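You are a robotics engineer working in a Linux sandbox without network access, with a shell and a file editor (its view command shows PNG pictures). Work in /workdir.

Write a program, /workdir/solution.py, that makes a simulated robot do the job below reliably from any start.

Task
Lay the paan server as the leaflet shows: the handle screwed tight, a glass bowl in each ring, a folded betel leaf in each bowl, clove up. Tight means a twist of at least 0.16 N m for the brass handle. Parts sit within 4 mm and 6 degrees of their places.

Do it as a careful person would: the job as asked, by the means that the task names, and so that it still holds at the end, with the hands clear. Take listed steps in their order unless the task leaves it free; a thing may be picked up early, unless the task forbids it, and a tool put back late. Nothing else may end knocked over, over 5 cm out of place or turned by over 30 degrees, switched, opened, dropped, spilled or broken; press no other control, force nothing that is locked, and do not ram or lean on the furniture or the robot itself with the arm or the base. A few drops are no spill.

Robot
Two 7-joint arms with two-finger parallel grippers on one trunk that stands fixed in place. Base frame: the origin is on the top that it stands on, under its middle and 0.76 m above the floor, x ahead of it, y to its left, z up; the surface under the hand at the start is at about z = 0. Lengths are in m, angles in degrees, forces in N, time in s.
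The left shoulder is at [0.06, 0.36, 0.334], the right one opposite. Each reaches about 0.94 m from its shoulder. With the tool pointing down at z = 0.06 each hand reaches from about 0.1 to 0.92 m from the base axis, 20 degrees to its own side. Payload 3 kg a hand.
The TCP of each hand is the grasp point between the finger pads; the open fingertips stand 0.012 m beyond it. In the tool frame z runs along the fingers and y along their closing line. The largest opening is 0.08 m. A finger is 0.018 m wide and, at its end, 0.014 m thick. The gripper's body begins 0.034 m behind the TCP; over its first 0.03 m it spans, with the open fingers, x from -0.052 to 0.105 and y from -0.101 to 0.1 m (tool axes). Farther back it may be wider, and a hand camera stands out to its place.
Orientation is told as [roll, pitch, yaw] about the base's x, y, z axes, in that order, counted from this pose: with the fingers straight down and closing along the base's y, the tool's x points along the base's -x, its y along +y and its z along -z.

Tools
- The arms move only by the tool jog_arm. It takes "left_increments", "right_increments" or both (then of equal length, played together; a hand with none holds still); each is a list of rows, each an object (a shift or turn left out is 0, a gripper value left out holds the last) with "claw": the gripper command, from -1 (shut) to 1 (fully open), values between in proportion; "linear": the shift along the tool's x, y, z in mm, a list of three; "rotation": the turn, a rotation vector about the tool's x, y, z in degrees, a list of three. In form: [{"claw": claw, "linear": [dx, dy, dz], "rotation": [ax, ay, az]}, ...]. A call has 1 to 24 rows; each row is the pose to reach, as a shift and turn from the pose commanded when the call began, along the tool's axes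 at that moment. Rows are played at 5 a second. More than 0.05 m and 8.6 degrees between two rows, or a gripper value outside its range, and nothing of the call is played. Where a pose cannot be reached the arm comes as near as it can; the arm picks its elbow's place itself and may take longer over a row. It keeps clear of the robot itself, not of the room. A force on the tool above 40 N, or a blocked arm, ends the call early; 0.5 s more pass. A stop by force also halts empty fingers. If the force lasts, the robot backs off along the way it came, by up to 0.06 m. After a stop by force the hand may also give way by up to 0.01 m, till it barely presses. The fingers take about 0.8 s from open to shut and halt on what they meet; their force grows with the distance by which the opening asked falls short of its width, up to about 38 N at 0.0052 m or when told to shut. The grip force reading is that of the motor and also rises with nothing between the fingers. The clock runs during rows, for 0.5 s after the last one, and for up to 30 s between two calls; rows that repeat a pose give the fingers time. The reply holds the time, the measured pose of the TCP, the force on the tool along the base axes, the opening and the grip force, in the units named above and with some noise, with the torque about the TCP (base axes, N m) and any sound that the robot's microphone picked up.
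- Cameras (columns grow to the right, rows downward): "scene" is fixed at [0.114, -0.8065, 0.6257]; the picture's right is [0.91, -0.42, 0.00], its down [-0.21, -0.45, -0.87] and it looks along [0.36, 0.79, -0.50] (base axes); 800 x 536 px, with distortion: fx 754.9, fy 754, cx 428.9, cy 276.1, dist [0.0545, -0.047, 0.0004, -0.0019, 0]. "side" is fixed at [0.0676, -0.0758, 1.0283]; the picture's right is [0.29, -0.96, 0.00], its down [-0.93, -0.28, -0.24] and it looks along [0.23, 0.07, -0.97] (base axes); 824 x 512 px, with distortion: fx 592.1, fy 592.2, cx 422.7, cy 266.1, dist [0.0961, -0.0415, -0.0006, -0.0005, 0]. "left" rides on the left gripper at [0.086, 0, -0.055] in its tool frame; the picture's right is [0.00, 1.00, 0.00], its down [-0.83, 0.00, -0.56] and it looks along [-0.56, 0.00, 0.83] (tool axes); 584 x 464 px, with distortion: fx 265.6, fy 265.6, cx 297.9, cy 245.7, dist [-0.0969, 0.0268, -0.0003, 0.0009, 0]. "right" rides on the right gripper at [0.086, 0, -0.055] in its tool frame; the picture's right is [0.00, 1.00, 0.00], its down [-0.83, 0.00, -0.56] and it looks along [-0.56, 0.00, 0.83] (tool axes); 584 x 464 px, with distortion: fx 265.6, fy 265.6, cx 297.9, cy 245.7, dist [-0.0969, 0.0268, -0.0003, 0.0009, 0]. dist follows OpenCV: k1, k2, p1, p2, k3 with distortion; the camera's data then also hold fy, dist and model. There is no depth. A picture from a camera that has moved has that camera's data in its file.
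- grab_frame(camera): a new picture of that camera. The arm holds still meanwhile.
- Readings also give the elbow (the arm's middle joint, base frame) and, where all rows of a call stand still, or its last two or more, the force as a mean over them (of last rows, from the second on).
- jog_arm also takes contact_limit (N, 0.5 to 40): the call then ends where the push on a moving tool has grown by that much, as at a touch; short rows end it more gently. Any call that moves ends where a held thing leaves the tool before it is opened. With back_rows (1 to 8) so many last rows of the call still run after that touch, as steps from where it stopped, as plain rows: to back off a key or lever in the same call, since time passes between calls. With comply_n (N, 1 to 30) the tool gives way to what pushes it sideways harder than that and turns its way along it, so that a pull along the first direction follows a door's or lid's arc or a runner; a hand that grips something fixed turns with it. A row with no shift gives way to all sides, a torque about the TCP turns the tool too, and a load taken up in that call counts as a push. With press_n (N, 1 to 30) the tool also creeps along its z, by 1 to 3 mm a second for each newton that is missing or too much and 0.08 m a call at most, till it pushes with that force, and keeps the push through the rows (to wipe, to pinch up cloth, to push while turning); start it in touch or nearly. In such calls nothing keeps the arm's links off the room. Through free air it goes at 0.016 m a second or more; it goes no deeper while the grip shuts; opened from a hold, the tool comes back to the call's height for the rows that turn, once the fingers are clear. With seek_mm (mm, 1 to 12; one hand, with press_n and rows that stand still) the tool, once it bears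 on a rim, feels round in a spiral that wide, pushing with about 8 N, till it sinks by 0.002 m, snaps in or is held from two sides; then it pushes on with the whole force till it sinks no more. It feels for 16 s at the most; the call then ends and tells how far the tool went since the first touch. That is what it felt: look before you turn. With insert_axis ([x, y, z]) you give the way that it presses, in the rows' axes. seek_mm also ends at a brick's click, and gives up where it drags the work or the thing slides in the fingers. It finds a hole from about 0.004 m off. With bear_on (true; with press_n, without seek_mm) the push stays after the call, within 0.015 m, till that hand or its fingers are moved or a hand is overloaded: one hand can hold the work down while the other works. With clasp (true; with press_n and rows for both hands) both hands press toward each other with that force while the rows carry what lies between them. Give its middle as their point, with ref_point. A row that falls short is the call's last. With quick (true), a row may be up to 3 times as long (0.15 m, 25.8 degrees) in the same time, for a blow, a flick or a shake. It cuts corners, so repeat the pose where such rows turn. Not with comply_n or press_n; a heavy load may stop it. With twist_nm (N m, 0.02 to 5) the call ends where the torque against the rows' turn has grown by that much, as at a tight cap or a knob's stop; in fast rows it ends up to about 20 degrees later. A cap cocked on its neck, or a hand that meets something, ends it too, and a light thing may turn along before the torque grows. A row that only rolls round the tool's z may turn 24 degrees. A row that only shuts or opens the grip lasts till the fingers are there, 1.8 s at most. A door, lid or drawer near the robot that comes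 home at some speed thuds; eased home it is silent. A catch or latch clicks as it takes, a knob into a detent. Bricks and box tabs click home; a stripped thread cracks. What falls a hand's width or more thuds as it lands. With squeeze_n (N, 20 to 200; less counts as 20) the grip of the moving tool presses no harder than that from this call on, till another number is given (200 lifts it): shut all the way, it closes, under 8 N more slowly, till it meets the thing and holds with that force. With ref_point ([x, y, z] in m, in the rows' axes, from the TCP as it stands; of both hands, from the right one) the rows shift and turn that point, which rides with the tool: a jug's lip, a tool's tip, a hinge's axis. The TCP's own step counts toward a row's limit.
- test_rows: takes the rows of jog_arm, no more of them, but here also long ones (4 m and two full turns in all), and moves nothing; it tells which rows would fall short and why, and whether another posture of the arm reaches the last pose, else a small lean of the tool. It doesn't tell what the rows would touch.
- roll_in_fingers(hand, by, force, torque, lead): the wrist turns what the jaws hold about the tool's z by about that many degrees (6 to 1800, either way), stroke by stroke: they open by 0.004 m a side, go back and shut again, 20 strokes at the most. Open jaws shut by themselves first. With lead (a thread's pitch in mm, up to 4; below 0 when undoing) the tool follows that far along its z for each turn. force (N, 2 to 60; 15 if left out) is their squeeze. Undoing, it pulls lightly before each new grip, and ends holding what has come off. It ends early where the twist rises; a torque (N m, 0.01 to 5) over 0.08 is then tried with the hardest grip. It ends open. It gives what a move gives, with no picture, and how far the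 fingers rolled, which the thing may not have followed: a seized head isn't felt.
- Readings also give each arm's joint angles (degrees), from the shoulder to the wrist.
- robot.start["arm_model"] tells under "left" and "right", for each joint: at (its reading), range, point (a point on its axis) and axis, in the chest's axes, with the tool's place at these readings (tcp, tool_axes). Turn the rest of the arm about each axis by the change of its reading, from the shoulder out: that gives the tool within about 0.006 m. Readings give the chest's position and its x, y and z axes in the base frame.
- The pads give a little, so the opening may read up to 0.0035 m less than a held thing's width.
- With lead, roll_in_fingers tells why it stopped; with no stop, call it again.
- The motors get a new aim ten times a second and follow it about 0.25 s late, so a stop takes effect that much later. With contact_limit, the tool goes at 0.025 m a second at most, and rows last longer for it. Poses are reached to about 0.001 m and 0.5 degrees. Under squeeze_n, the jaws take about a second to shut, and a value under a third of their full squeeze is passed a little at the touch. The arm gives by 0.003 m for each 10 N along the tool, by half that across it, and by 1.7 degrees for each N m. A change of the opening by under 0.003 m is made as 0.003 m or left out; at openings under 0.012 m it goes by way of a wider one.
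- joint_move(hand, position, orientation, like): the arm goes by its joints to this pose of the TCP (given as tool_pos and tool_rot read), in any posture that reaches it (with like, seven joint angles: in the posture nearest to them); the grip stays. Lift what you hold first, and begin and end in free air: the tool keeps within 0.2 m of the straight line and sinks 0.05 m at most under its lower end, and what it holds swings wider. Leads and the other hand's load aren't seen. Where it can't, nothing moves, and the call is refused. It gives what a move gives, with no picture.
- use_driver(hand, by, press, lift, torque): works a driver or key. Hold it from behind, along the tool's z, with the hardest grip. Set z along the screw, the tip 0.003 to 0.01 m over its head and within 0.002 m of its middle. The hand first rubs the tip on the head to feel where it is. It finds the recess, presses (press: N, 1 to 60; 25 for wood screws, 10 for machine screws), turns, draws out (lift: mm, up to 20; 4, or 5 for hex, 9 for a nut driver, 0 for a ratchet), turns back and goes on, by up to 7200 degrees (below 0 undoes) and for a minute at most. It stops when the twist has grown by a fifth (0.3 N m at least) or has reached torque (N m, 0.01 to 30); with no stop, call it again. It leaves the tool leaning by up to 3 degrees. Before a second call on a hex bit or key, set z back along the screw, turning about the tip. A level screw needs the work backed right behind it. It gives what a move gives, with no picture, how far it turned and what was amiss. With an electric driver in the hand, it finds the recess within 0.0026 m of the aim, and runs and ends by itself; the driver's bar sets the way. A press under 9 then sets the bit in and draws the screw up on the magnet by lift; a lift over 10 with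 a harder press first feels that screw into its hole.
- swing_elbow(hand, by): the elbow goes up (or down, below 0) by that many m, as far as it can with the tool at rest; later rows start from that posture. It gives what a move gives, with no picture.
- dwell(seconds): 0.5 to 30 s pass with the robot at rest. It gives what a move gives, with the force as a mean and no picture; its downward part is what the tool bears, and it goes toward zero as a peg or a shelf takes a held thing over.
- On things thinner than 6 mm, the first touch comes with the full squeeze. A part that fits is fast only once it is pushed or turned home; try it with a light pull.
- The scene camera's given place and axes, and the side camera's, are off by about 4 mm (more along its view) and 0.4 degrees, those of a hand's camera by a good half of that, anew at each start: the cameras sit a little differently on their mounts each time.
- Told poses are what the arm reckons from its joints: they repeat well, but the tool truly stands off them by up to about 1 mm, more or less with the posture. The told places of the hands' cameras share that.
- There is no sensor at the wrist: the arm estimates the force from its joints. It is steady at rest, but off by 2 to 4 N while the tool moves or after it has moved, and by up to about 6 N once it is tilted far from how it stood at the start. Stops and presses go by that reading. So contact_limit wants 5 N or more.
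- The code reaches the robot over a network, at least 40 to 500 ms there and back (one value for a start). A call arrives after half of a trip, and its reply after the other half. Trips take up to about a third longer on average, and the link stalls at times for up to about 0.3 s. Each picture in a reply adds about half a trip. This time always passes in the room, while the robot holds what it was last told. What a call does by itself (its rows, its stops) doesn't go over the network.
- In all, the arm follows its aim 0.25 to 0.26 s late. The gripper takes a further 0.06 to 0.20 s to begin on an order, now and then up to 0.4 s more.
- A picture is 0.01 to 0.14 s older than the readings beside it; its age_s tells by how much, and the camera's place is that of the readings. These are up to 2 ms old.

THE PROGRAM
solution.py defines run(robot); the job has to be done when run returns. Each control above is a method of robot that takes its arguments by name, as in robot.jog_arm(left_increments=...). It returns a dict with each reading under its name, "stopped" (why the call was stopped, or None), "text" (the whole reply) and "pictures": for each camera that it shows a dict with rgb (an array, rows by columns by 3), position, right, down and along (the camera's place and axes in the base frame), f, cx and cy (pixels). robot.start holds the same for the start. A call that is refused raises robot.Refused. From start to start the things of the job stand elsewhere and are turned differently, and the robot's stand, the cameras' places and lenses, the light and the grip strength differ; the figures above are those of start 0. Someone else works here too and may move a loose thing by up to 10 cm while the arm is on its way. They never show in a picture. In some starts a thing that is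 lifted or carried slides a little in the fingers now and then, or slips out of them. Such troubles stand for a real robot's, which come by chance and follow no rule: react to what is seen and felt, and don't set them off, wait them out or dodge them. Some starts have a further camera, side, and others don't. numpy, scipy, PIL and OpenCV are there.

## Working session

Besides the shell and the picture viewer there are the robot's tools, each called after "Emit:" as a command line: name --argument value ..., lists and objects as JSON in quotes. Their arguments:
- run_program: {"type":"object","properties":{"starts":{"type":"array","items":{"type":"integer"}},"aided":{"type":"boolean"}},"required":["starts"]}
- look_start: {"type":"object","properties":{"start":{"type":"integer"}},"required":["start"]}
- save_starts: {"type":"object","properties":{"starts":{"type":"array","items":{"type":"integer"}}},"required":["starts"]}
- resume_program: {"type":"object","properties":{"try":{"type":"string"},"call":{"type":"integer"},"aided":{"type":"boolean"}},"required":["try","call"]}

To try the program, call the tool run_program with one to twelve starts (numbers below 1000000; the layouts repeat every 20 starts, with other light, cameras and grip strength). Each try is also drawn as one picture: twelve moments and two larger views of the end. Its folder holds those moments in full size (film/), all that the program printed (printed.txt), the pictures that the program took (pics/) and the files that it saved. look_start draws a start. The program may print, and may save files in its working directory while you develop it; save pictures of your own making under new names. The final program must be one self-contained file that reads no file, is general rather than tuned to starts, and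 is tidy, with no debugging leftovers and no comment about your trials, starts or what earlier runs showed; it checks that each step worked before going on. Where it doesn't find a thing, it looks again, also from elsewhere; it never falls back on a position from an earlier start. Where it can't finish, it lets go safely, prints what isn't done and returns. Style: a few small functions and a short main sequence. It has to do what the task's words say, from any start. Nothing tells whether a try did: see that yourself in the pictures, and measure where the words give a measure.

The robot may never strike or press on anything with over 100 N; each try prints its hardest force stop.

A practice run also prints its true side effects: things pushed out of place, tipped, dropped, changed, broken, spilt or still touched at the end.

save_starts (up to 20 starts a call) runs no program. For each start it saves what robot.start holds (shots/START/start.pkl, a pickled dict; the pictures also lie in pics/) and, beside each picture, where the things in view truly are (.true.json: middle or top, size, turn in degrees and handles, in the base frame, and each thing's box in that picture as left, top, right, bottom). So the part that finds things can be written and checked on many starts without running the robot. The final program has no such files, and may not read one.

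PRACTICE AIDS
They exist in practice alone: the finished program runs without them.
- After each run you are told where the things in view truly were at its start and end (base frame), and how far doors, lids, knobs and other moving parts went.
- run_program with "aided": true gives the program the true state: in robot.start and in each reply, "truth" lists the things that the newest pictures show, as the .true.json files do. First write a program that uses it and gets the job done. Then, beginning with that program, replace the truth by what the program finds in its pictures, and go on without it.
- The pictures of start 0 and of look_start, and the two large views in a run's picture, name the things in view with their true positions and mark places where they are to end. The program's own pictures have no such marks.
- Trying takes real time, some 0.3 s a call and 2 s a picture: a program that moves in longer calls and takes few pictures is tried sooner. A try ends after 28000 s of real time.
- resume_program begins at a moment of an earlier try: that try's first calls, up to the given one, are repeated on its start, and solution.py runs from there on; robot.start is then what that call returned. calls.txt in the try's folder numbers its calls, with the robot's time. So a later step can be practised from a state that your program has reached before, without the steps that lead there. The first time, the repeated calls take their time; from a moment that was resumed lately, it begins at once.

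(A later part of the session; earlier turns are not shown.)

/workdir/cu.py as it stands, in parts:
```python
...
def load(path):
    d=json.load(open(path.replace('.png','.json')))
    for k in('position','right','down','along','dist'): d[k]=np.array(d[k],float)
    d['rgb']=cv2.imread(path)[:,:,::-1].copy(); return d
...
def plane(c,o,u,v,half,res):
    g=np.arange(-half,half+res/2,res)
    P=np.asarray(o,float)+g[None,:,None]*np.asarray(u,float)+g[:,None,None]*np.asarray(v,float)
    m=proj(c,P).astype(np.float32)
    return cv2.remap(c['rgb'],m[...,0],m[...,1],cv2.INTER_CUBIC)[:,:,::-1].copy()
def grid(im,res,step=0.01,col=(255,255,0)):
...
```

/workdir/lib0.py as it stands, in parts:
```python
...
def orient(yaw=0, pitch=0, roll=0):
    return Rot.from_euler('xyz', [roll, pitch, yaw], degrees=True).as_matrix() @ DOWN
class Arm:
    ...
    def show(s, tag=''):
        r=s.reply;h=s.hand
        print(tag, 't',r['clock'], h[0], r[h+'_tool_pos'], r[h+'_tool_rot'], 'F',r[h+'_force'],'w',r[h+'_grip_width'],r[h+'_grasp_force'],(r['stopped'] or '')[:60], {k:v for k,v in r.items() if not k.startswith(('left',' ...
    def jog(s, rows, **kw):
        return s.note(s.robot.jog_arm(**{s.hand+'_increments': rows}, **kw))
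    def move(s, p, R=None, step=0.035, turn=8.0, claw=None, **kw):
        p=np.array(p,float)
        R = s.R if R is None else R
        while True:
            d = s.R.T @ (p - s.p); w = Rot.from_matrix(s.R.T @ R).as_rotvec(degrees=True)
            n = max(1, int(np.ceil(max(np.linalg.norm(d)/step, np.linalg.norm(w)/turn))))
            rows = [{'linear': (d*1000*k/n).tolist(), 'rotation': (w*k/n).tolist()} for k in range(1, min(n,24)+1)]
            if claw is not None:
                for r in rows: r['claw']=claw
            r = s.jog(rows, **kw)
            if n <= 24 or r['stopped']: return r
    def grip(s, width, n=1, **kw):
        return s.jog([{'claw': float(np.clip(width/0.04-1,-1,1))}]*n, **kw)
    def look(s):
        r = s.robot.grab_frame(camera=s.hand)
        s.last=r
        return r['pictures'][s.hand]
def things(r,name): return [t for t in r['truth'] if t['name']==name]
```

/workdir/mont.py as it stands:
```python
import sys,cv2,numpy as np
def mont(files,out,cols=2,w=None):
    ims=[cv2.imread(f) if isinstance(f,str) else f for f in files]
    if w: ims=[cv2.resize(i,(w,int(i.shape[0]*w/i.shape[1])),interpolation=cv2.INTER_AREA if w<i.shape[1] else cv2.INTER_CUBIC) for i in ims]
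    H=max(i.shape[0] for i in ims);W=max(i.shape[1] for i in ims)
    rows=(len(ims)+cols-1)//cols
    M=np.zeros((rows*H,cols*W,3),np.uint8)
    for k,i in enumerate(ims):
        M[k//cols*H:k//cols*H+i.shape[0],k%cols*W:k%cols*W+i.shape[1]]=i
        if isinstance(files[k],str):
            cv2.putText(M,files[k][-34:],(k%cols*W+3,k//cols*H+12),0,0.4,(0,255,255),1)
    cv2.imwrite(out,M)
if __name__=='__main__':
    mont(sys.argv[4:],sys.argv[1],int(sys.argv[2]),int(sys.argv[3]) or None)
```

View /workdir/v/a.png

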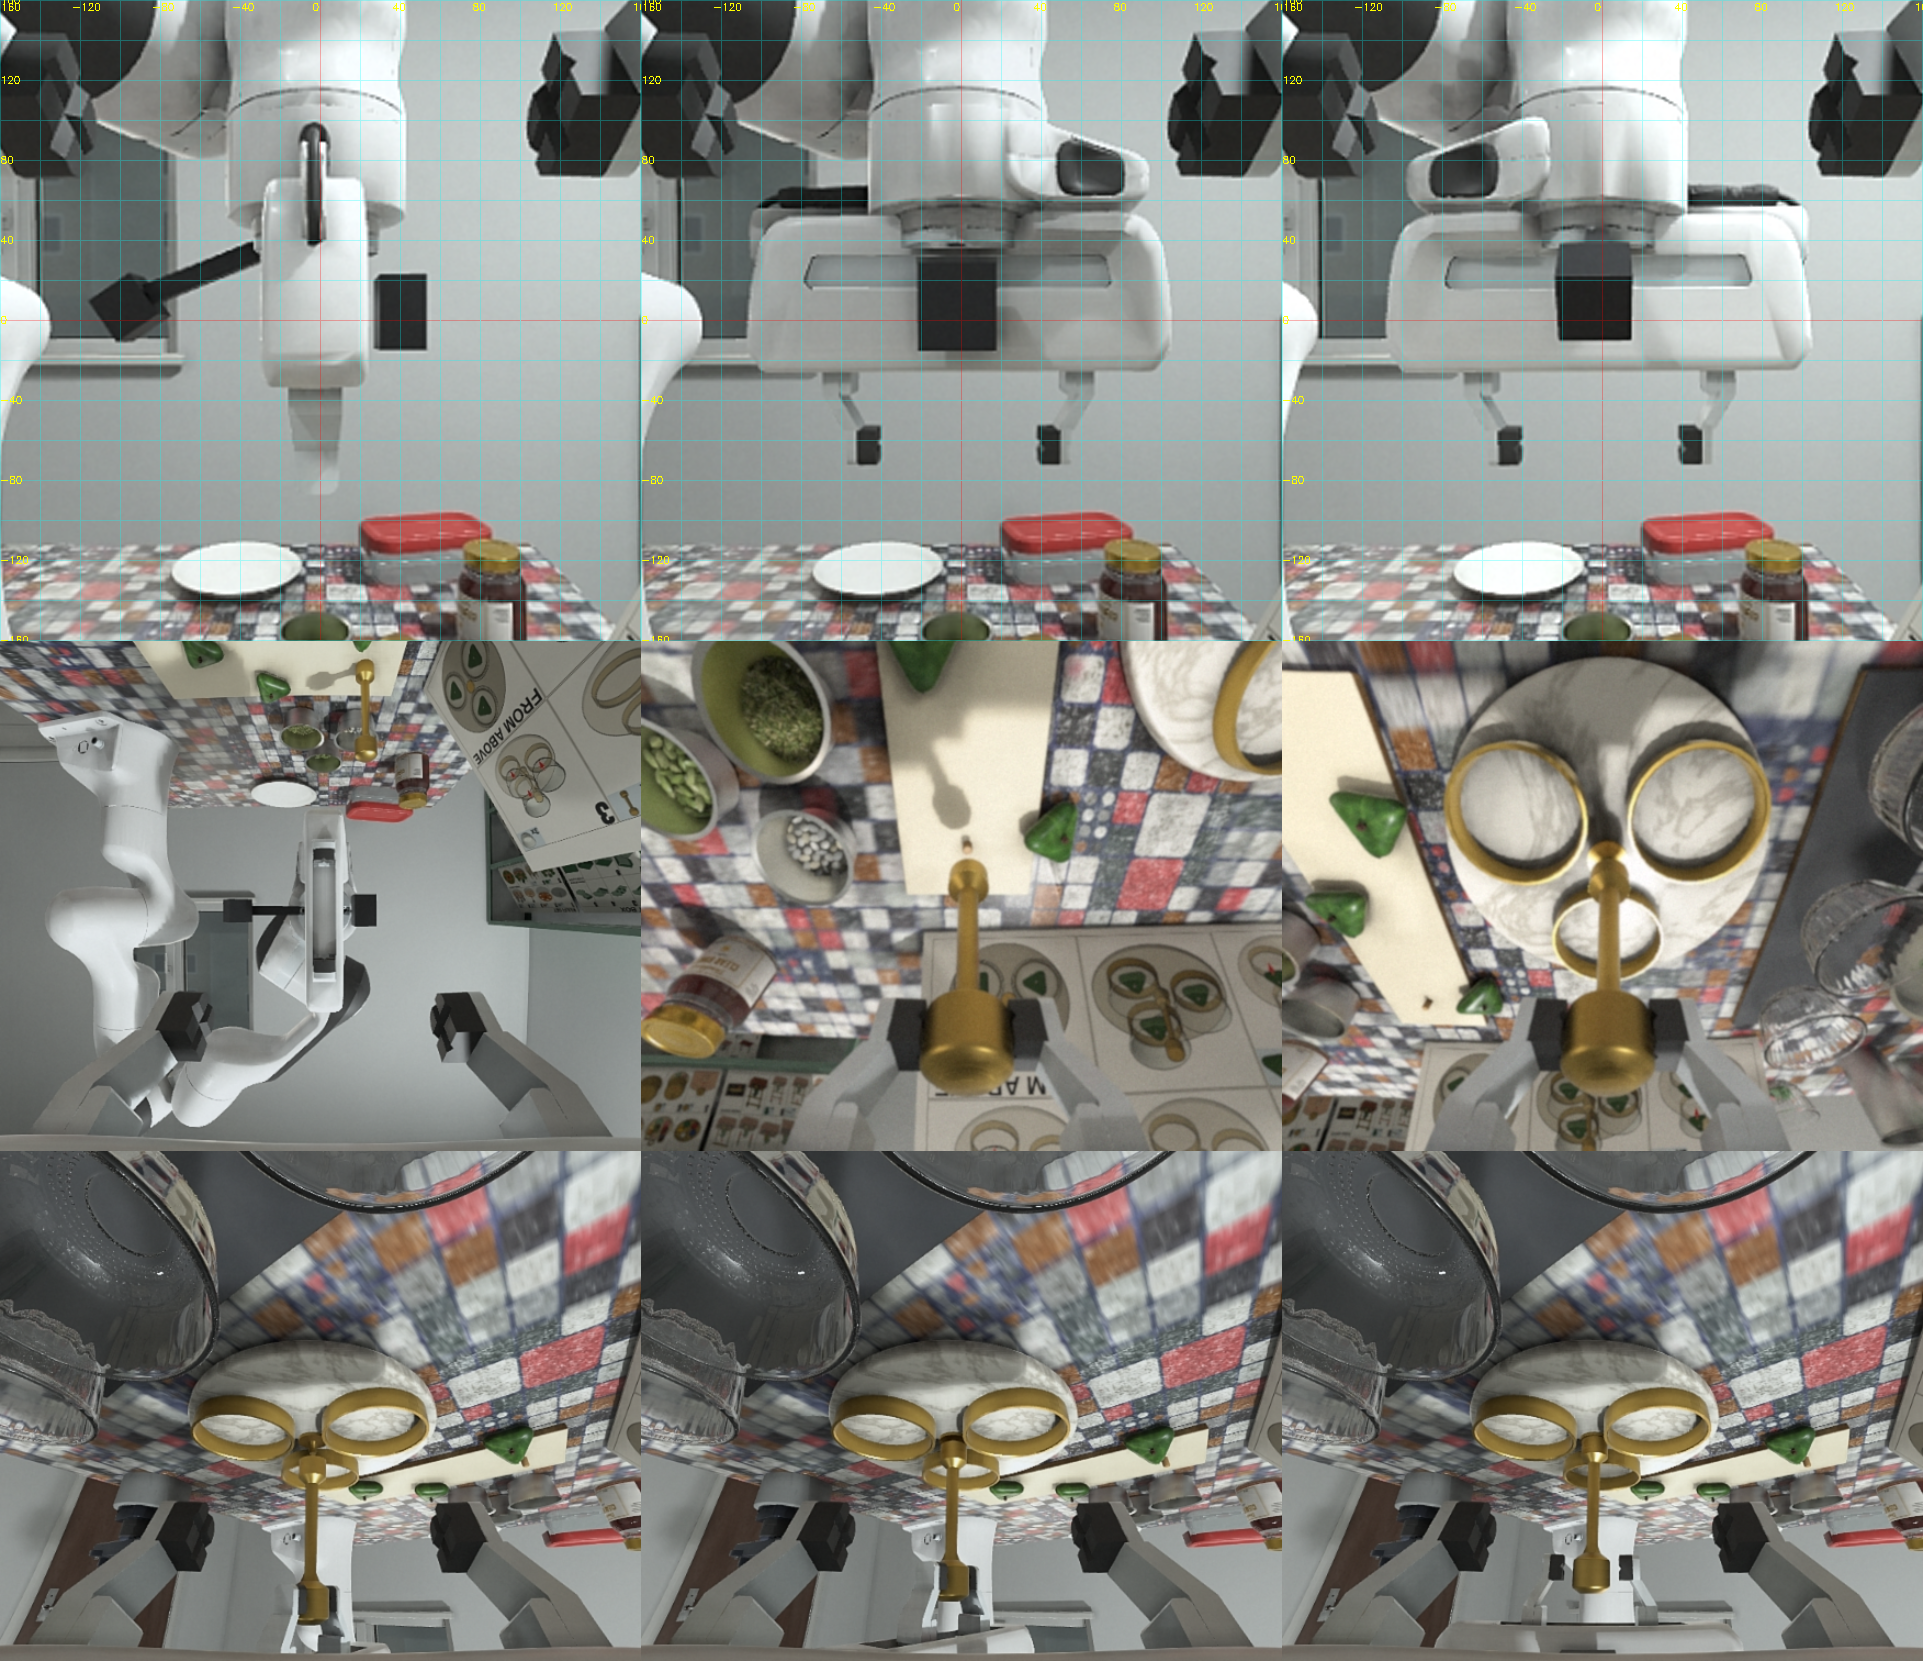

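```bash
cd /workdir; tail -3 runs/003_start0/calls.txt; python3 - <<'E'
import re
s=open('lib0.py').read()
a=s.index("        print(tag,");b=s.index("    def jog")
s=s[:a]+"        print(tag, 't',r['clock'], h[0], r[h+'_tool_pos'], r[h+'_tool_rot'], 'F',r[h+'_force'],'w',r[h+'_grip_width'],r[h+'_grasp_force'],(r['stopped'] or '')[:60], {k:v for k,v in r.items() if not k.startswith(('left','right','chest','stopped')) and k not in('text','pictures','clock','truth','arm_model')} or '')\n"+s[b:]
open('lib0.py','w').write(s)
E
cat > ex3.py <<'E'
def tr(r,n): print('   ',[(t['centre'],t['yaw'],t['tilt']) for t in things(r,n)])
def run(robot):
    L,R=Arm(robot,'left'),Arm(robot,'right')
    print([k for k in robot.start if not k.startswith(('left','right'))])
    S=np.array([0.305,0.005,0])
    R.move(R.p+[0,0,0.06]);R.move([0.4,-0.3,0.25],orient(0),claw=1)
    L.move(L.p+[0,0,0.06])
    B=np.array([0.473,0.2,0])
    # side view of the bowl
    L.move(B+[0,-0.1,0.2],orient(0));L.move(B+[0,-0.085,0.2],orient(90,-25));L.move(B+[0,-0.085,0.045],orient(90,-25));L.show('side');L.look()
    L.move(B+[0,-0.085,0.12],orient(90,-25))
    O=orient(0,0,13)
    off=np.array([0,-0.044,0])
    L.move(B+off+[0,0,0.12],O,claw=-0.25);L.move(B+off+[0,0,0.09],O);L.look();L.move(B+off+[0,0,0.052],O,step=0.01);L.show('at')
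    L.grip(0);L.show('grip');L.look();tr(L.last,'glass serving bowl')
    L.move(B+off+[0,0,0.09],O,step=0.01);L.show('lift');L.look();tr(L.last,'glass serving bowl')
    C=S+[0.0615,0,0]
    L.move([0.473,-0.039,0.09],O,step=0.02);L.move(C+off+[0,0,0.09],O,step=0.02);L.show('over');L.look();tr(L.last,'glass serving bowl')
    L.move(C+off+[0,0,0.055],O,step=0.003,contact_limit=6);L.show('down');L.look();tr(L.last,'glass serving bowl')
    L.grip(0.025);L.move(L.p+[0,-0.01,0.045]);L.move(L.p+[0,0,0.08]);L.look();tr(L.last,'glass serving bowl')
    # probe the seated bowl
    O=orient(180-45)
    O=orient(135)
    L.move(C+[0,0,0.19],O,claw=-1);L.show()
    L.move(C+[0,0,0.09],O)
    for w in (0.0,0.02,0.03,0.036,0.04,0.044,0.05,0.056):
        L.grip(w);L.move(C+[0,0,0.07],O);L.move(C+[0,0,0.025],O,step=0.002,contact_limit=5);L.show('probe')
        L.move(C+[0,0,0.08],O)
    L.look();tr(L.last,'glass serving bowl')
    L.move(C+[0,0,0.2],O,claw=1);L.move([0.4,0.3,0.25],orient(0))
    # leaf
    F=np.array([0.344,-0.209,0]);O=orient(30)
    R.move(F+[0,0,0.06],O,claw=0.5);R.move(F+[0,0,0.024],O,step=0.01);R.show();R.look()
    R.grip(0,squeeze_n=20);R.show('leaf');R.look();tr(R.last,'folded betel leaf')
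    R.move(F+[0,0,0.06],O,step=0.01);R.show('leaf');R.look();tr(R.last,'folded betel leaf')
    R.move(F+[0,0,0.0245],O,step=0.01);R.grip(0.06);R.move(F+[0,0,0.08],O);R.look();tr(R.last,'folded betel leaf')
    # clove
    F=F-0.004*np.array([np.cos(np.radians(120)),np.sin(np.radians(120)),0])
    R.grip(0);R.move(F+[0,0,0.055],O);R.move(F+[0,0,0.03],O,step=0.001,contact_limit=5);R.show('clove touch');R.look()
    R.move(F+[0,0,0.08],O);R.look();tr(R.last,'folded betel leaf')
E
cat lib0.py ex3.py > solution.py
```

```text
33 149.2 s grab_frame
34 162.1 s roll_in_fingers
35 162.2 s grab_frame
```

Emit:
resume_program --try "runs/003_start0" --call 34 --aided true

```text
start 0: the program did not end by itself; ended at 30267 s after 29290 calls; force stops 0; side effects: none; picture: runs/004_start0/film.png
truly, at the start (base frame, m): paan server middle [0.305, 0.005, 0.016], turned -90.0 degrees; glass serving bowl middle [0.237, 0.2, 0.035], turned -90.0 degrees; folded betel leaf middle [0.273, -0.147, 0.02], turned 110.0 degrees; glass serving bowl middle [0.355, 0.2, 0.035], turned -50.0 degrees; folded betel leaf middle [0.344, -0.209, 0.02], turned 120.0 degrees; glass serving bowl middle [0.473, 0.2, 0.035], turned -10.0 degrees; folded betel leaf middle [0.456, -0.121, 0.015], turned 156.0 degrees; brass handle middle [0.47, -0.188, 0.071], turned -90.0 degrees; lid middle [0.6, -0.43, 0.093], turned -102.0 degrees; honey jar middle [0.6, -0.43, 0.048], turned -102.0 degrees; steel cup of cardamom pods middle [0.415, -0.385, 0.02], turned -90.0 degrees; lid middle [0.56, -0.6, 0.059], turned -12.0 degrees; steel cup of rock sugar middle [0.47, -0.305, 0.02], turned -90.0 degrees; food box middle [0.56, -0.6, 0.03], turned -12.0 degrees; leaflet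 middle [0.649, -0.016, 0.133], turned -88.0 degrees; steel cup of fennel seeds middle [0.38, -0.3, 0.02], turned -90.0 degrees
truly, at the end (base frame, m): paan server middle [0.305, 0.005, 0.016], turned -90.0 degrees; glass serving bowl middle [0.237, 0.2, 0.035], turned -90.0 degrees; folded betel leaf middle [0.273, -0.147, 0.02], turned 110.0 degrees; glass serving bowl middle [0.355, 0.2, 0.035], turned -50.0 degrees; folded betel leaf middle [0.344, -0.209, 0.02], turned 120.0 degrees; glass serving bowl middle [0.367, 0.004, 0.043], turned -10.0 degrees; folded betel leaf middle [0.456, -0.121, 0.015], turned 156.0 degrees; brass handle middle [0.305, 0.005, 0.082], turned -82.0 degrees; steel cup of fennel seeds middle [0.38, -0.3, 0.02], turned -90.0 degrees; steel cup of rock sugar middle [0.47, -0.305, 0.02], turned -90.0 degrees; steel cup of cardamom pods middle [0.415, -0.385, 0.02], turned -90.0 degrees; leaf board middle [0.355, -0.188, 0.01], turned -90.0 degrees; bowl board middle [0.355, 0.2, 0.004], turned -90.0 degrees; lid middle [0.6, -0.43, 0.093], turned -102.0 degrees; leaflet middle [0.649, -0.016, 0.133], turned -88.0 degrees; honey jar middle [0.6, -0.43, 0.048], turned -102.0 degrees
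['stopped', 'text', 'clock', 'chest position', 'chest axes', 'fingers rolled', 'strokes', 'truth', 'pictures', 'arm_model']
side t 177.4 l [0.4728, 0.1154, 0.0448] [0.1, -25.3, 90.0] F [-0.4, 0.4, -0.2] w 0.08 0.0  
at t 184.5 l [0.4732, 0.1555, 0.0526] [12.9, -0.3, -0.1] F [-0.7, -0.5, 0.4] w 0.0298 0.0  
grip t 185.7 l [0.473, 0.1557, 0.0532] [13.2, -0.4, -0.1] F [-1.3, -1.3, 2.5] w 0.0043 38.0  
    [([0.237, 0.2, 0.035], -90.0, 0), ([0.355, 0.2, 0.035], -50.0, 0), ([0.473, 0.199, 0.035], -10.0, 0)]
lift t 187.3 l [0.4732, 0.1559, 0.0895] [12.8, 0.1, -0.1] F [1.6, -0.7, -3.2] w 0.0043 38.3  
    [([0.237, 0.2, 0.035], -90.0, 0), ([0.355, 0.2, 0.035], -50.0, 0), ([0.473, 0.199, 0.071], -11.0, 1)]
over t 192.1 l [0.3665, -0.0395, 0.0905] [13.1, -0.2, 0.4] F [0.9, 0.2, -1.7] w 0.0043 38.2  
    [([0.237, 0.2, 0.035], -90.0, 0), ([0.355, 0.2, 0.035], -50.0, 0), ([0.366, 0.004, 0.072], -10.0, 1)]
down t 195.2 l [0.3666, -0.039, 0.0617] [13.0, -0.2, 0.0] F [-1.3, 0.5, -2.0] w 0.0043 37.8 stopped in row 12 (left hand): the force on the tool changed 
    [([0.237, 0.2, 0.035], -90.0, 0), ([0.355, 0.2, 0.035], -50.0, 0), ([0.367, 0.004, 0.043], -10.0, 1)]
    [([0.237, 0.2, 0.035], -90.0, 0), ([0.355, 0.2, 0.035], -50.0, 0), ([0.367, 0.004, 0.043], -10.0, 0)]
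 t 202.5 l [0.3668, -0.0042, 0.1896] [1.6, -2.3, 112.7] F [-0.2, -0.6, -1.9] w 0.0 27.9
```

```bash
cd /workdir; tail -3 runs/004_start0/printed.txt | cut -c1-400; sed -n 55,75p runs/004_start0/calls.txt; ls runs/004_start0/pics/*.png | xargs -n1 basename | tr '\n' ' '
```

```text
    [([0.237, 0.2, 0.035], -90.0, 0), ([0.355, 0.2, 0.035], -50.0, 0), ([0.367, 0.004, 0.043], -10.0, 1)]
    [([0.237, 0.2, 0.035], -90.0, 0), ([0.355, 0.2, 0.035], -50.0, 0), ([0.367, 0.004, 0.043], -10.0, 0)]
 t 202.5 l [0.3668, -0.0042, 0.1896] [1.6, -2.3, 112.7] F [-0.2, -0.6, -1.9] w 0.0 27.9  
55 195.4 s grab_frame
56 196.5 s jog_arm
57 197.5 s jog_arm
58 198.7 s jog_arm
59 198.8 s grab_frame
60 202.5 s jog_arm
61 203.4 s jog_arm
62 204.2 s jog_arm
63 205.0 s jog_arm
64 206.0 s jog_arm
65 207.1 s jog_arm
66 208.1 s jog_arm
67 209.1 s jog_arm
68 210.2 s jog_arm
69 211.2 s jog_arm
70 212.2 s jog_arm
71 213.2 s jog_arm
72 214.2 s jog_arm
73 215.3 s jog_arm
74 216.3 s jog_arm
75 217.3 s jog_arm
052_left.png 057_left.png 060_left.png 062_left.png 066_left.png 068_left.png 072_left.png 
```

```bash
cd /workdir; python3 - <<'E'
s=open('lib0.py').read()
s=s.replace("        while True:\n","        for _ in range(4):\n")
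s=s.replace("    def jog(s, rows, **kw):\n","    def jog(s, rows, **kw):\n        s.n=getattr(s,'n',0)+1\n        if s.n>150: raise SystemExit('call budget')\n")
open('lib0.py','w').write(s)
s=open('ex3.py').read()
a=s.index("    R.move(R.p+[0,0,0.06])");b=s.index("    # probe the seated")
s=s[:a]+"    C=S+[0.0615,0,0]\n"+s[b:]
s=s.replace("    O=orient(135)\n","    O=orient(-135)\n")
open('ex3.py','w').write(s)
E
cat lib0.py ex3.py > solution.py; grep -n "while" solution.py; P=runs/004_start0/pics; python3 - <<'E'
from cu import *
P='runs/004_start0/pics/'
ims=[grid(plane(load(P+'052_left.png'),[0.473,0.2,0.008],[1,0,0],[0,0,-1],0.08,0.00025),0.00025,0.01)[:510]]
ims+=[cv2.resize(cv2.imread(P+n+'_left.png'),(641,510)) for n in('057','062','066','068','072')]
M=np.vstack([np.hstack(ims[0:3]),np.hstack(ims[3:6])]);cv2.imwrite('v/a.png',M)
E
```

```text
(no output)
```

View /workdir/v/a.png

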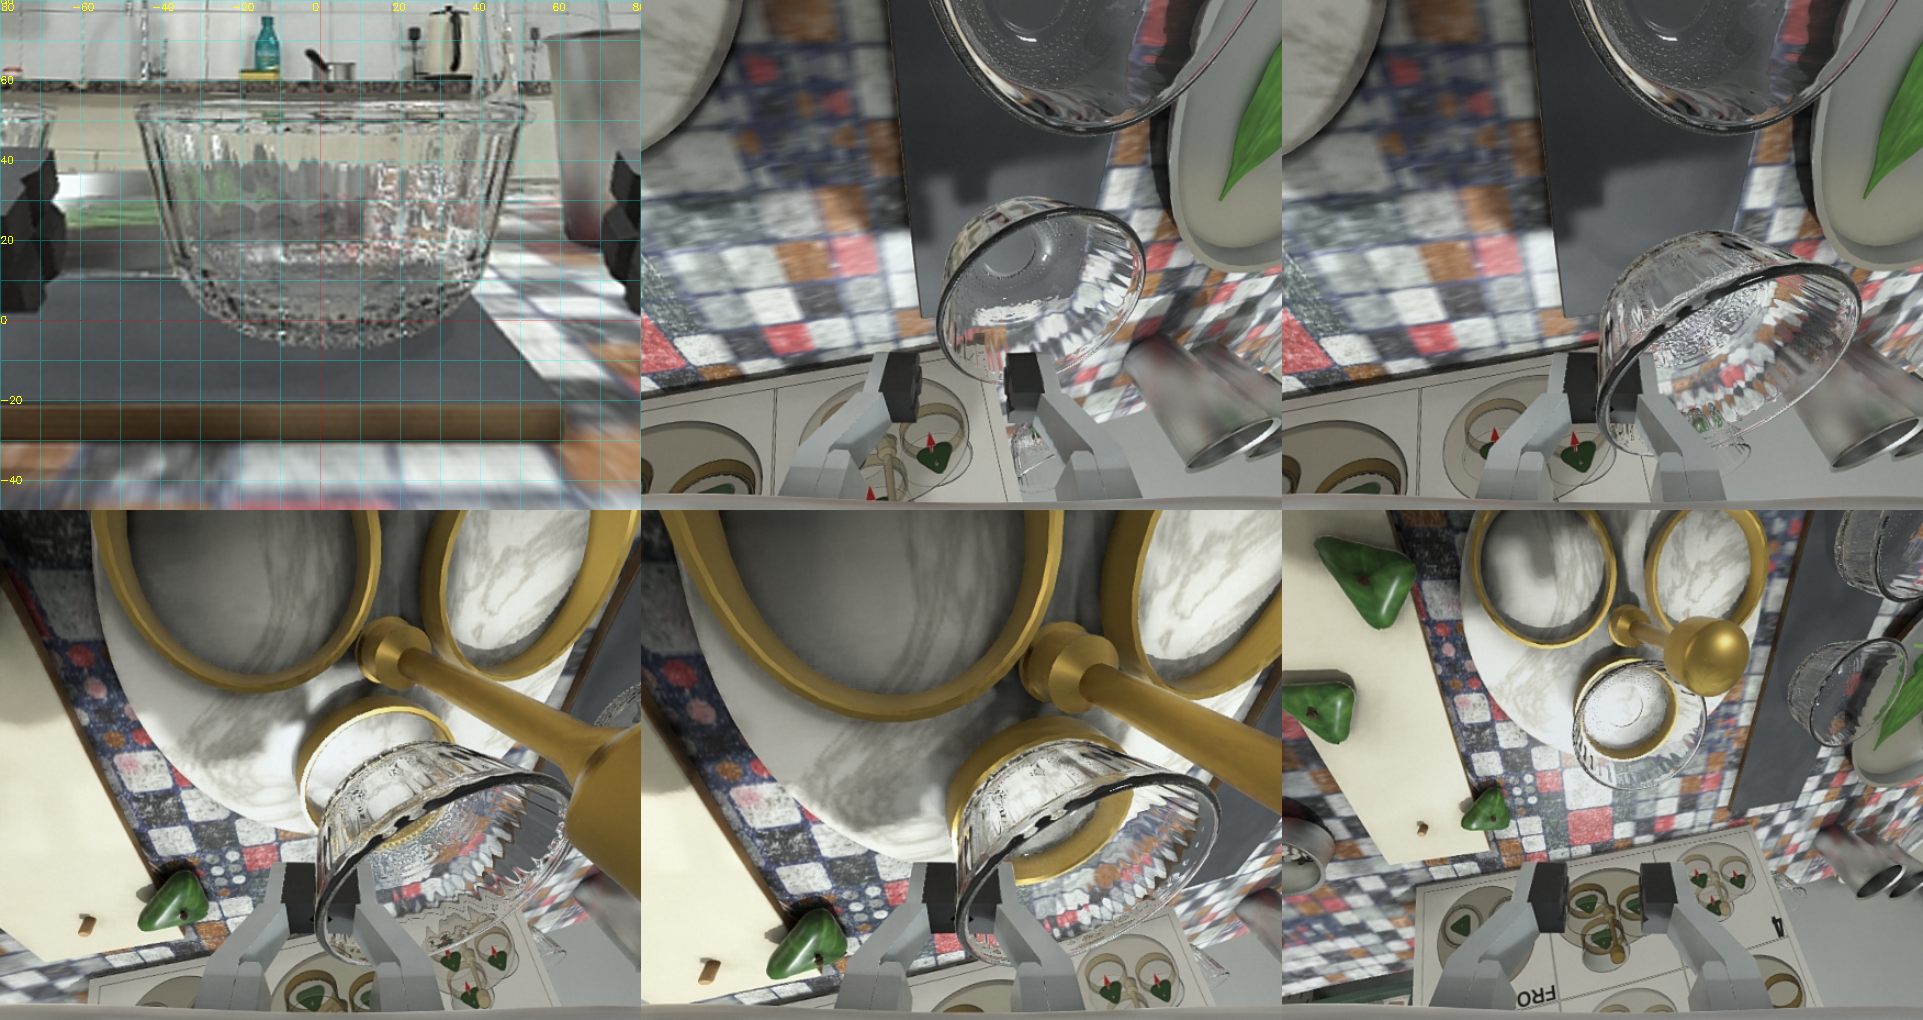

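Emit:
resume_program --try "runs/004_start0" --call 59 --aided true

```text
start 0: the program ran to its end; ended at 280 s after 54 calls; force stops 0; side effects: server paan1 broken; server bowl2 is still touched; picture: runs/005_start0/film.png
truly, at the start (base frame, m): paan server middle [0.305, 0.005, 0.016], turned -90.0 degrees; glass serving bowl middle [0.237, 0.2, 0.035], turned -90.0 degrees; folded betel leaf middle [0.273, -0.147, 0.02], turned 110.0 degrees; glass serving bowl middle [0.355, 0.2, 0.035], turned -50.0 degrees; folded betel leaf middle [0.344, -0.209, 0.02], turned 120.0 degrees; glass serving bowl middle [0.473, 0.2, 0.035], turned -10.0 degrees; folded betel leaf middle [0.456, -0.121, 0.015], turned 156.0 degrees; brass handle middle [0.47, -0.188, 0.071], turned -90.0 degrees; lid middle [0.6, -0.43, 0.093], turned -102.0 degrees; honey jar middle [0.6, -0.43, 0.048], turned -102.0 degrees; steel cup of cardamom pods middle [0.415, -0.385, 0.02], turned -90.0 degrees; lid middle [0.56, -0.6, 0.059], turned -12.0 degrees; steel cup of rock sugar middle [0.47, -0.305, 0.02], turned -90.0 degrees; food box middle [0.56, -0.6, 0.03], turned -12.0 degrees; leaflet middle [0.649, -0.016, 0.133], turned -88.0 degrees; steel cup of fennel seeds middle [0.38, -0.3, 0.02], turned -90.0 degrees
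truly, at the end (base frame, m): paan server middle [0.305, 0.005, 0.016], turned -90.0 degrees; glass serving bowl middle [0.237, 0.2, 0.035], turned -90.0 degrees; folded betel leaf middle [0.273, -0.147, 0.02], turned 110.0 degrees; glass serving bowl middle [0.355, 0.2, 0.035], turned -50.0 degrees; folded betel leaf middle [0.343, -0.209, 0.02], turned 121.0 degrees; glass serving bowl middle [0.401, 0.299, 0.228], turned 125.0 degrees; folded betel leaf middle [0.456, -0.121, 0.015], turned 156.0 degrees; brass handle middle [0.305, 0.005, 0.082], turned -82.0 degrees; leaf board middle [0.355, -0.188, 0.01], turned -90.0 degrees; steel cup of fennel seeds middle [0.38, -0.3, 0.02], turned -90.0 degrees; steel cup of rock sugar middle [0.47, -0.305, 0.02], turned -90.0 degrees; steel cup of cardamom pods middle [0.415, -0.385, 0.02], turned -90.0 degrees; fresh betel leaf middle [0.397, 0.366, 0.005], its own corners [[0.359, 0.405, 0.005], [0.345, 0.356, 0.006], [0.402, 0.34, 0.005], [0.416, 0.387, 0.004]], 100% lying open; bowl board middle [0.355, 0.2, 0.004], turned -90.0 degrees; steel thali middle [0.37, 0.41, 0.012], turned -90.0 degrees; fresh betel leaf middle [0.321, 0.405, 0.005], its own corners [[0.297, 0.348, 0.004], [0.355, 0.354, 0.005], [0.324, 0.47, 0.004], [0.321, 0.47, 0.004]], 100% lying open
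['stopped', 'text', 'clock', 'chest position', 'chest axes', 'taken', 'truth', 'pictures', 'arm_model']
 t 203.0 l [0.3666, 0.0045, 0.19] [0.1, -0.2, -135.0] F [-0.2, -0.2, -0.6] w 0.0 26.8  
probe t 210.7 l [0.366, 0.0044, 0.0353] [0.0, -0.2, -135.0] F [0.7, -0.9, 0.0] w 0.0 27.2 stopped in row 20 (left hand): the force on the tool changed 
probe t 218.1 l [0.3663, 0.0054, 0.036] [-0.3, 0.1, -134.9] F [-1.3, -1.0, 0.7] w 0.0201 0.4 stopped in row 19 (left hand): the force on the tool changed 
probe t 225.1 l [0.3663, 0.0039, 0.0406] [-0.2, 0.1, -135.0] F [-0.1, -1.1, 0.1] w 0.0301 0.2 stopped in row 17 (left hand): the force on the tool changed 
probe t 231.5 l [0.3669, 0.0042, 0.045] [0.2, 0.3, -135.1] F [-1.2, -0.8, -0.4] w 0.0357 0.1 stopped in row 15 (left hand): the force on the tool changed 
probe t 237.9 l [0.3661, 0.005, 0.0499] [0.1, 0.1, -135.0] F [-0.6, -0.4, 0.0] w 0.04 0.1 stopped in row 12 (left hand): the force on the tool changed 
probe t 243.6 l [0.367, 0.0042, 0.0547] [-0.3, 0.0, -135.1] F [-1.7, 0.1, -0.6] w 0.044 0.1 stopped in row 10 (left hand): the force on the tool changed 
probe t 248.1 l [0.3668, 0.0051, 0.0636] [0.2, 0.1, -135.0] F [-1.2, -0.3, -3.3] w 0.0496 0.0 stopped in row 6 (left hand): the force on the tool changed  
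probe t 252.7 l [0.3663, 0.005, 0.0636] [0.1, -0.1, -135.1] F [-1.6, -0.1, 0.3] w 0.0524 0.1 stopped in row 6 (left hand): the force on the tool changed  
    [([0.237, 0.2, 0.035], -90.0, 0), ([0.355, 0.2, 0.035], -50.0, 0), ([0.366, 0.005, 0.059], -10.0, 1)]
 t 262.9 r [0.345, -0.2093, 0.0235] [-0.1, -0.1, 29.8] F [1.7, -1.8, -0.3] w 0.0601 0.1  
leaf t 265.5 r [0.3451, -0.2092, 0.0239] [0.3, 0.2, 29.9] F [1.4, -2.2, 0.0] w 0.0295 14.5  
    [([0.273, -0.147, 0.02], 110.0, 0), ([0.344, -0.209, 0.02], 120.0, 1), ([0.456, -0.121, 0.015], 156.0, 27)]
leaf t 267.1 r [0.3438, -0.2089, 0.0597] [-0.1, -0.2, 29.9] F [1.9, -0.6, -3.3] w 0.0248 17.1  
    [([0.273, -0.147, 0.02], 110.0, 0), ([0.343, -0.209, 0.056], 120.0, 1), ([0.456, -0.121, 0.015], 156.0, 27)]
    [([0.273, -0.147, 0.02], 110.0, 0), ([0.343, -0.209, 0.02], 120.0, 0), ([0.456, -0.121, 0.015], 156.0, 27)]
clove touch t 278.8 r [0.3457, -0.2125, 0.0445] [0.2, 0.2, 30.0] F [1.6, 0.7, 2.4] w 0.0 29.1 stopped in row 14 (right hand): the force on the tool change 
    [([0.273, -0.147, 0.02], 110.0, 0), ([0.343, -0.209, 0.02], 121.0, 0), ([0.456, -0.121, 0.015], 156.0, 27)]
```

```bash
cd /workdir; cat > ex4.py <<'E'
def tr(r,n='folded betel leaf'): print('   ',[(t['centre'],t['yaw'],t['tilt']) for t in things(r,n)])
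def u(a): return np.array([np.cos(np.radians(a)),np.sin(np.radians(a)),0])
def run(robot):
    L,R=Arm(robot,'left'),Arm(robot,'right')
    S=np.array([0.305,0.005,0]);C=S+[0.0615,0,0]
    L.move([0.4,0.0,0.22],orient(0));L.move([0.4,0.3,0.25],orient(0))
    # side grip, gentle
    F=np.array([0.273,-0.147,0]);O=orient(20)
    R.move(F+[0,0,0.2],O,claw=0.4);R.move(F+[0,0,0.06],O);R.move(F+[0,0,0.025],O,step=0.01);R.show()
    for w in(0.048,0.0445,0.041,0.0375):
        R.grip(w,3);R.show('w %s'%w)
    R.move(F+[0,0,0.06],O,step=0.01);R.show('leaf');R.look();tr(R.last)
    R.move(F+[0,0,0.19],O);O=orient(180)
    R.move(C+[0.01,0,0.19],orient(100));R.move(C+[0.01,0,0.19],O);R.show();R.move(C+[0.01,0,0.085],O);R.show();R.look();tr(R.last)
    R.move(C+[0.007,0,0.057],O,step=0.003,contact_limit=5);R.show();R.look();tr(R.last)
    R.grip(0.043,3);R.show();R.look();tr(R.last)
    R.move(C+[0.01,0,0.085],O);R.look();tr(R.last);tr(R.last,'glass serving bowl')
    R.move(C+[0.01,0,0.19],O)
    # clove
    F=np.array([0.344,-0.209,0])-0.004*u(120);O=orient(30)
    R.move(F+[0,0,0.19],O,claw=-0.7);R.move(F+[0,0,0.06],O);R.look();R.move(F+[0,0,0.039],O,step=0.005);R.show('at');R.look()
    R.grip(0.003,3);R.show('pinch');R.look();tr(R.last)
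    R.move(F+[0,0,0.06],O,step=0.005);R.show();R.look();tr(R.last)
    R.move(F+[0,0,0.06],orient(90));R.show();R.look();tr(R.last)
    R.move(F+[0,0,0.0395],orient(90),step=0.005);R.grip(0.012,2);R.move(F+[0,0,0.08]);R.look();tr(R.last)
E
cat lib0.py ex4.py > solution.py; ls runs/005_start0/pics/*.png | xargs -n1 basename | tr '\n' ' '
```

```text
072_left.png 111_left.png 117_right.png 119_right.png 121_right.png 125_right.png 130_right.png 132_right.png 
```

Emit:
resume_program --try "runs/004_start0" --call 59 --aided true

```text
start 0: the program ran to its end; ended at 248 s after 38 calls; force stops 0; side effects: none; picture: runs/006_start0/film.png
truly, at the start (base frame, m): paan server middle [0.305, 0.005, 0.016], turned -90.0 degrees; glass serving bowl middle [0.237, 0.2, 0.035], turned -90.0 degrees; folded betel leaf middle [0.273, -0.147, 0.02], turned 110.0 degrees; glass serving bowl middle [0.355, 0.2, 0.035], turned -50.0 degrees; folded betel leaf middle [0.344, -0.209, 0.02], turned 120.0 degrees; glass serving bowl middle [0.473, 0.2, 0.035], turned -10.0 degrees; folded betel leaf middle [0.456, -0.121, 0.015], turned 156.0 degrees; brass handle middle [0.47, -0.188, 0.071], turned -90.0 degrees; lid middle [0.6, -0.43, 0.093], turned -102.0 degrees; honey jar middle [0.6, -0.43, 0.048], turned -102.0 degrees; steel cup of cardamom pods middle [0.415, -0.385, 0.02], turned -90.0 degrees; lid middle [0.56, -0.6, 0.059], turned -12.0 degrees; steel cup of rock sugar middle [0.47, -0.305, 0.02], turned -90.0 degrees; food box middle [0.56, -0.6, 0.03], turned -12.0 degrees; leaflet middle [0.649, -0.016, 0.133], turned -88.0 degrees; steel cup of fennel seeds middle [0.38, -0.3, 0.02], turned -90.0 degrees
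truly, at the end (base frame, m): paan server middle [0.305, 0.005, 0.016], turned -90.0 degrees; glass serving bowl middle [0.237, 0.2, 0.035], turned -90.0 degrees; folded betel leaf middle [0.371, 0.005, 0.034], turned -93.0 degrees; glass serving bowl middle [0.355, 0.2, 0.035], turned -50.0 degrees; folded betel leaf middle [0.341, -0.213, 0.02], turned -179.0 degrees; glass serving bowl middle [0.368, 0.005, 0.043], turned -9.0 degrees; folded betel leaf middle [0.456, -0.121, 0.015], turned 156.0 degrees; brass handle middle [0.305, 0.005, 0.082], turned -82.0 degrees; leaf board middle [0.355, -0.188, 0.01], turned -90.0 degrees; steel cup of fennel seeds middle [0.38, -0.3, 0.02], turned -90.0 degrees; steel cup of rock sugar middle [0.47, -0.305, 0.02], turned -90.0 degrees; steel cup of cardamom pods middle [0.415, -0.385, 0.02], turned -90.0 degrees; fresh betel leaf middle [0.397, 0.366, 0.005], its own corners [[0.359, 0.405, 0.005], [0.345, 0.356, 0.006], [0.402, 0.34, 0.005], [0.416, 0.387, 0.004]], 100% lying open; bowl board middle [0.355, 0.2, 0.004], turned -90.0 degrees; steel thali middle [0.37, 0.41, 0.012], turned -90.0 degrees; fresh betel leaf middle [0.321, 0.405, 0.005], its own corners [[0.297, 0.348, 0.004], [0.355, 0.354, 0.005], [0.324, 0.47, 0.004], [0.321, 0.47, 0.004]], 100% lying open
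 t 207.5 r [0.2726, -0.1462, 0.0249] [0.1, -0.1, 20.0] F [1.6, -0.8, -0.2] w 0.0561 0.0  
w 0.048 t 208.9 r [0.2732, -0.1464, 0.025] [0.4, 0.2, 20.0] F [0.3, -0.4, 0.0] w 0.048 0.1  
w 0.0445 t 210.2 r [0.2732, -0.1464, 0.025] [0.4, 0.2, 20.0] F [0.3, -0.5, 0.0] w 0.044 0.1  
w 0.041 t 211.4 r [0.2732, -0.1464, 0.025] [0.4, 0.2, 20.0] F [0.2, -0.3, 0.3] w 0.0391 1.3  
w 0.0375 t 212.5 r [0.2732, -0.1464, 0.0251] [0.4, 0.2, 20.0] F [0.1, -0.6, 0.4] w 0.0369 3.0 stopped in row 3 (right hand): the held thing left the tool; 
leaf t 214.0 r [0.2734, -0.1473, 0.0598] [0.1, -0.2, 19.9] F [0.8, -0.5, -2.4] w 0.0369 2.7  
    [([0.272, -0.147, 0.055], 110.0, 0), ([0.344, -0.209, 0.02], 120.0, 0), ([0.456, -0.121, 0.015], 156.0, 27)]
 t 221.4 r [0.3769, 0.0047, 0.1904] [0.2, -0.1, 179.9] F [3.5, -1.1, 0.5] w 0.0369 3.4  
 t 222.8 r [0.3761, 0.0054, 0.0843] [-0.1, 0.0, -179.9] F [1.1, -1.4, 0.1] w 0.0369 2.8  
    [([0.377, 0.006, 0.08], -90.0, 0), ([0.344, -0.209, 0.02], 120.0, 0), ([0.456, -0.121, 0.015], 156.0, 27)]
 t 225.6 r [0.3736, 0.0049, 0.0576] [-0.1, 0.0, -179.9] F [2.6, -0.7, 0.9] w 0.0369 3.3  
    [([0.374, 0.005, 0.053], -90.0, 0), ([0.344, -0.209, 0.02], 120.0, 0), ([0.456, -0.121, 0.015], 156.0, 27)]
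 t 227.2 r [0.3736, 0.0049, 0.0577] [-0.2, 0.0, -179.9] F [2.7, -0.9, 1.2] w 0.0428 0.2  
    [([0.371, 0.005, 0.034], -93.0, 4), ([0.344, -0.209, 0.02], 120.0, 0), ([0.456, -0.121, 0.015], 156.0, 27)]
    [([0.371, 0.005, 0.034], -93.0, 3), ([0.344, -0.209, 0.02], 120.0, 0), ([0.456, -0.121, 0.015], 156.0, 27)]
    [([0.237, 0.2, 0.035], -90.0, 0), ([0.355, 0.2, 0.035], -50.0, 0), ([0.368, 0.005, 0.043], -9.0, 0)]
at t 237.8 r [0.3461, -0.2124, 0.0394] [-0.1, 0.0, 29.7] F [1.6, -2.0, -0.3] w 0.0121 0.1  
pinch t 239.4 r [0.346, -0.2125, 0.0394] [-0.1, 0.1, 29.7] F [1.5, -2.1, -0.1] w 0.0037 6.7  
    [([0.371, 0.005, 0.034], -93.0, 3), ([0.344, -0.209, 0.02], 120.0, 0), ([0.456, -0.121, 0.015], 156.0, 27)]
 t 241.4 r [0.3454, -0.2126, 0.0598] [0.3, -0.3, 30.2] F [3.1, -1.4, 0.4] w 0.0037 6.5  
    [([0.371, 0.005, 0.034], -93.0, 3), ([0.343, -0.209, 0.041], 121.0, 0), ([0.456, -0.121, 0.015], 156.0, 27)]
 t 243.8 r [0.3467, -0.2127, 0.06] [0.2, 0.3, 89.5] F [-0.3, -0.4, -0.8] w 0.0037 6.9  
    [([0.371, 0.005, 0.034], -93.0, 3), ([0.342, -0.213, 0.041], -180.0, 0), ([0.456, -0.121, 0.015], 156.0, 27)]
    [([0.371, 0.005, 0.034], -93.0, 3), ([0.341, -0.213, 0.02], -179.0, 0), ([0.456, -0.121, 0.015], 156.0, 27)]
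```

```bash
cd /workdir; ls runs/006_start0/pics/*.png | xargs -n1 basename | tr '\n' ' '; F=($(ls runs/006_start0/pics/*right.png)); python3 mont.py v/a.png 3 600 runs/005_start0/pics/121_right.png ${F[0]} ${F[4]} ${F[5]} ${F[6]} ${F[8]}
```

```text
073_left.png 085_right.png 091_right.png 093_right.png 095_right.png 097_right.png 102_right.png 104_right.png 106_right.png 108_right.png 110_right.png 115_right.png 
```

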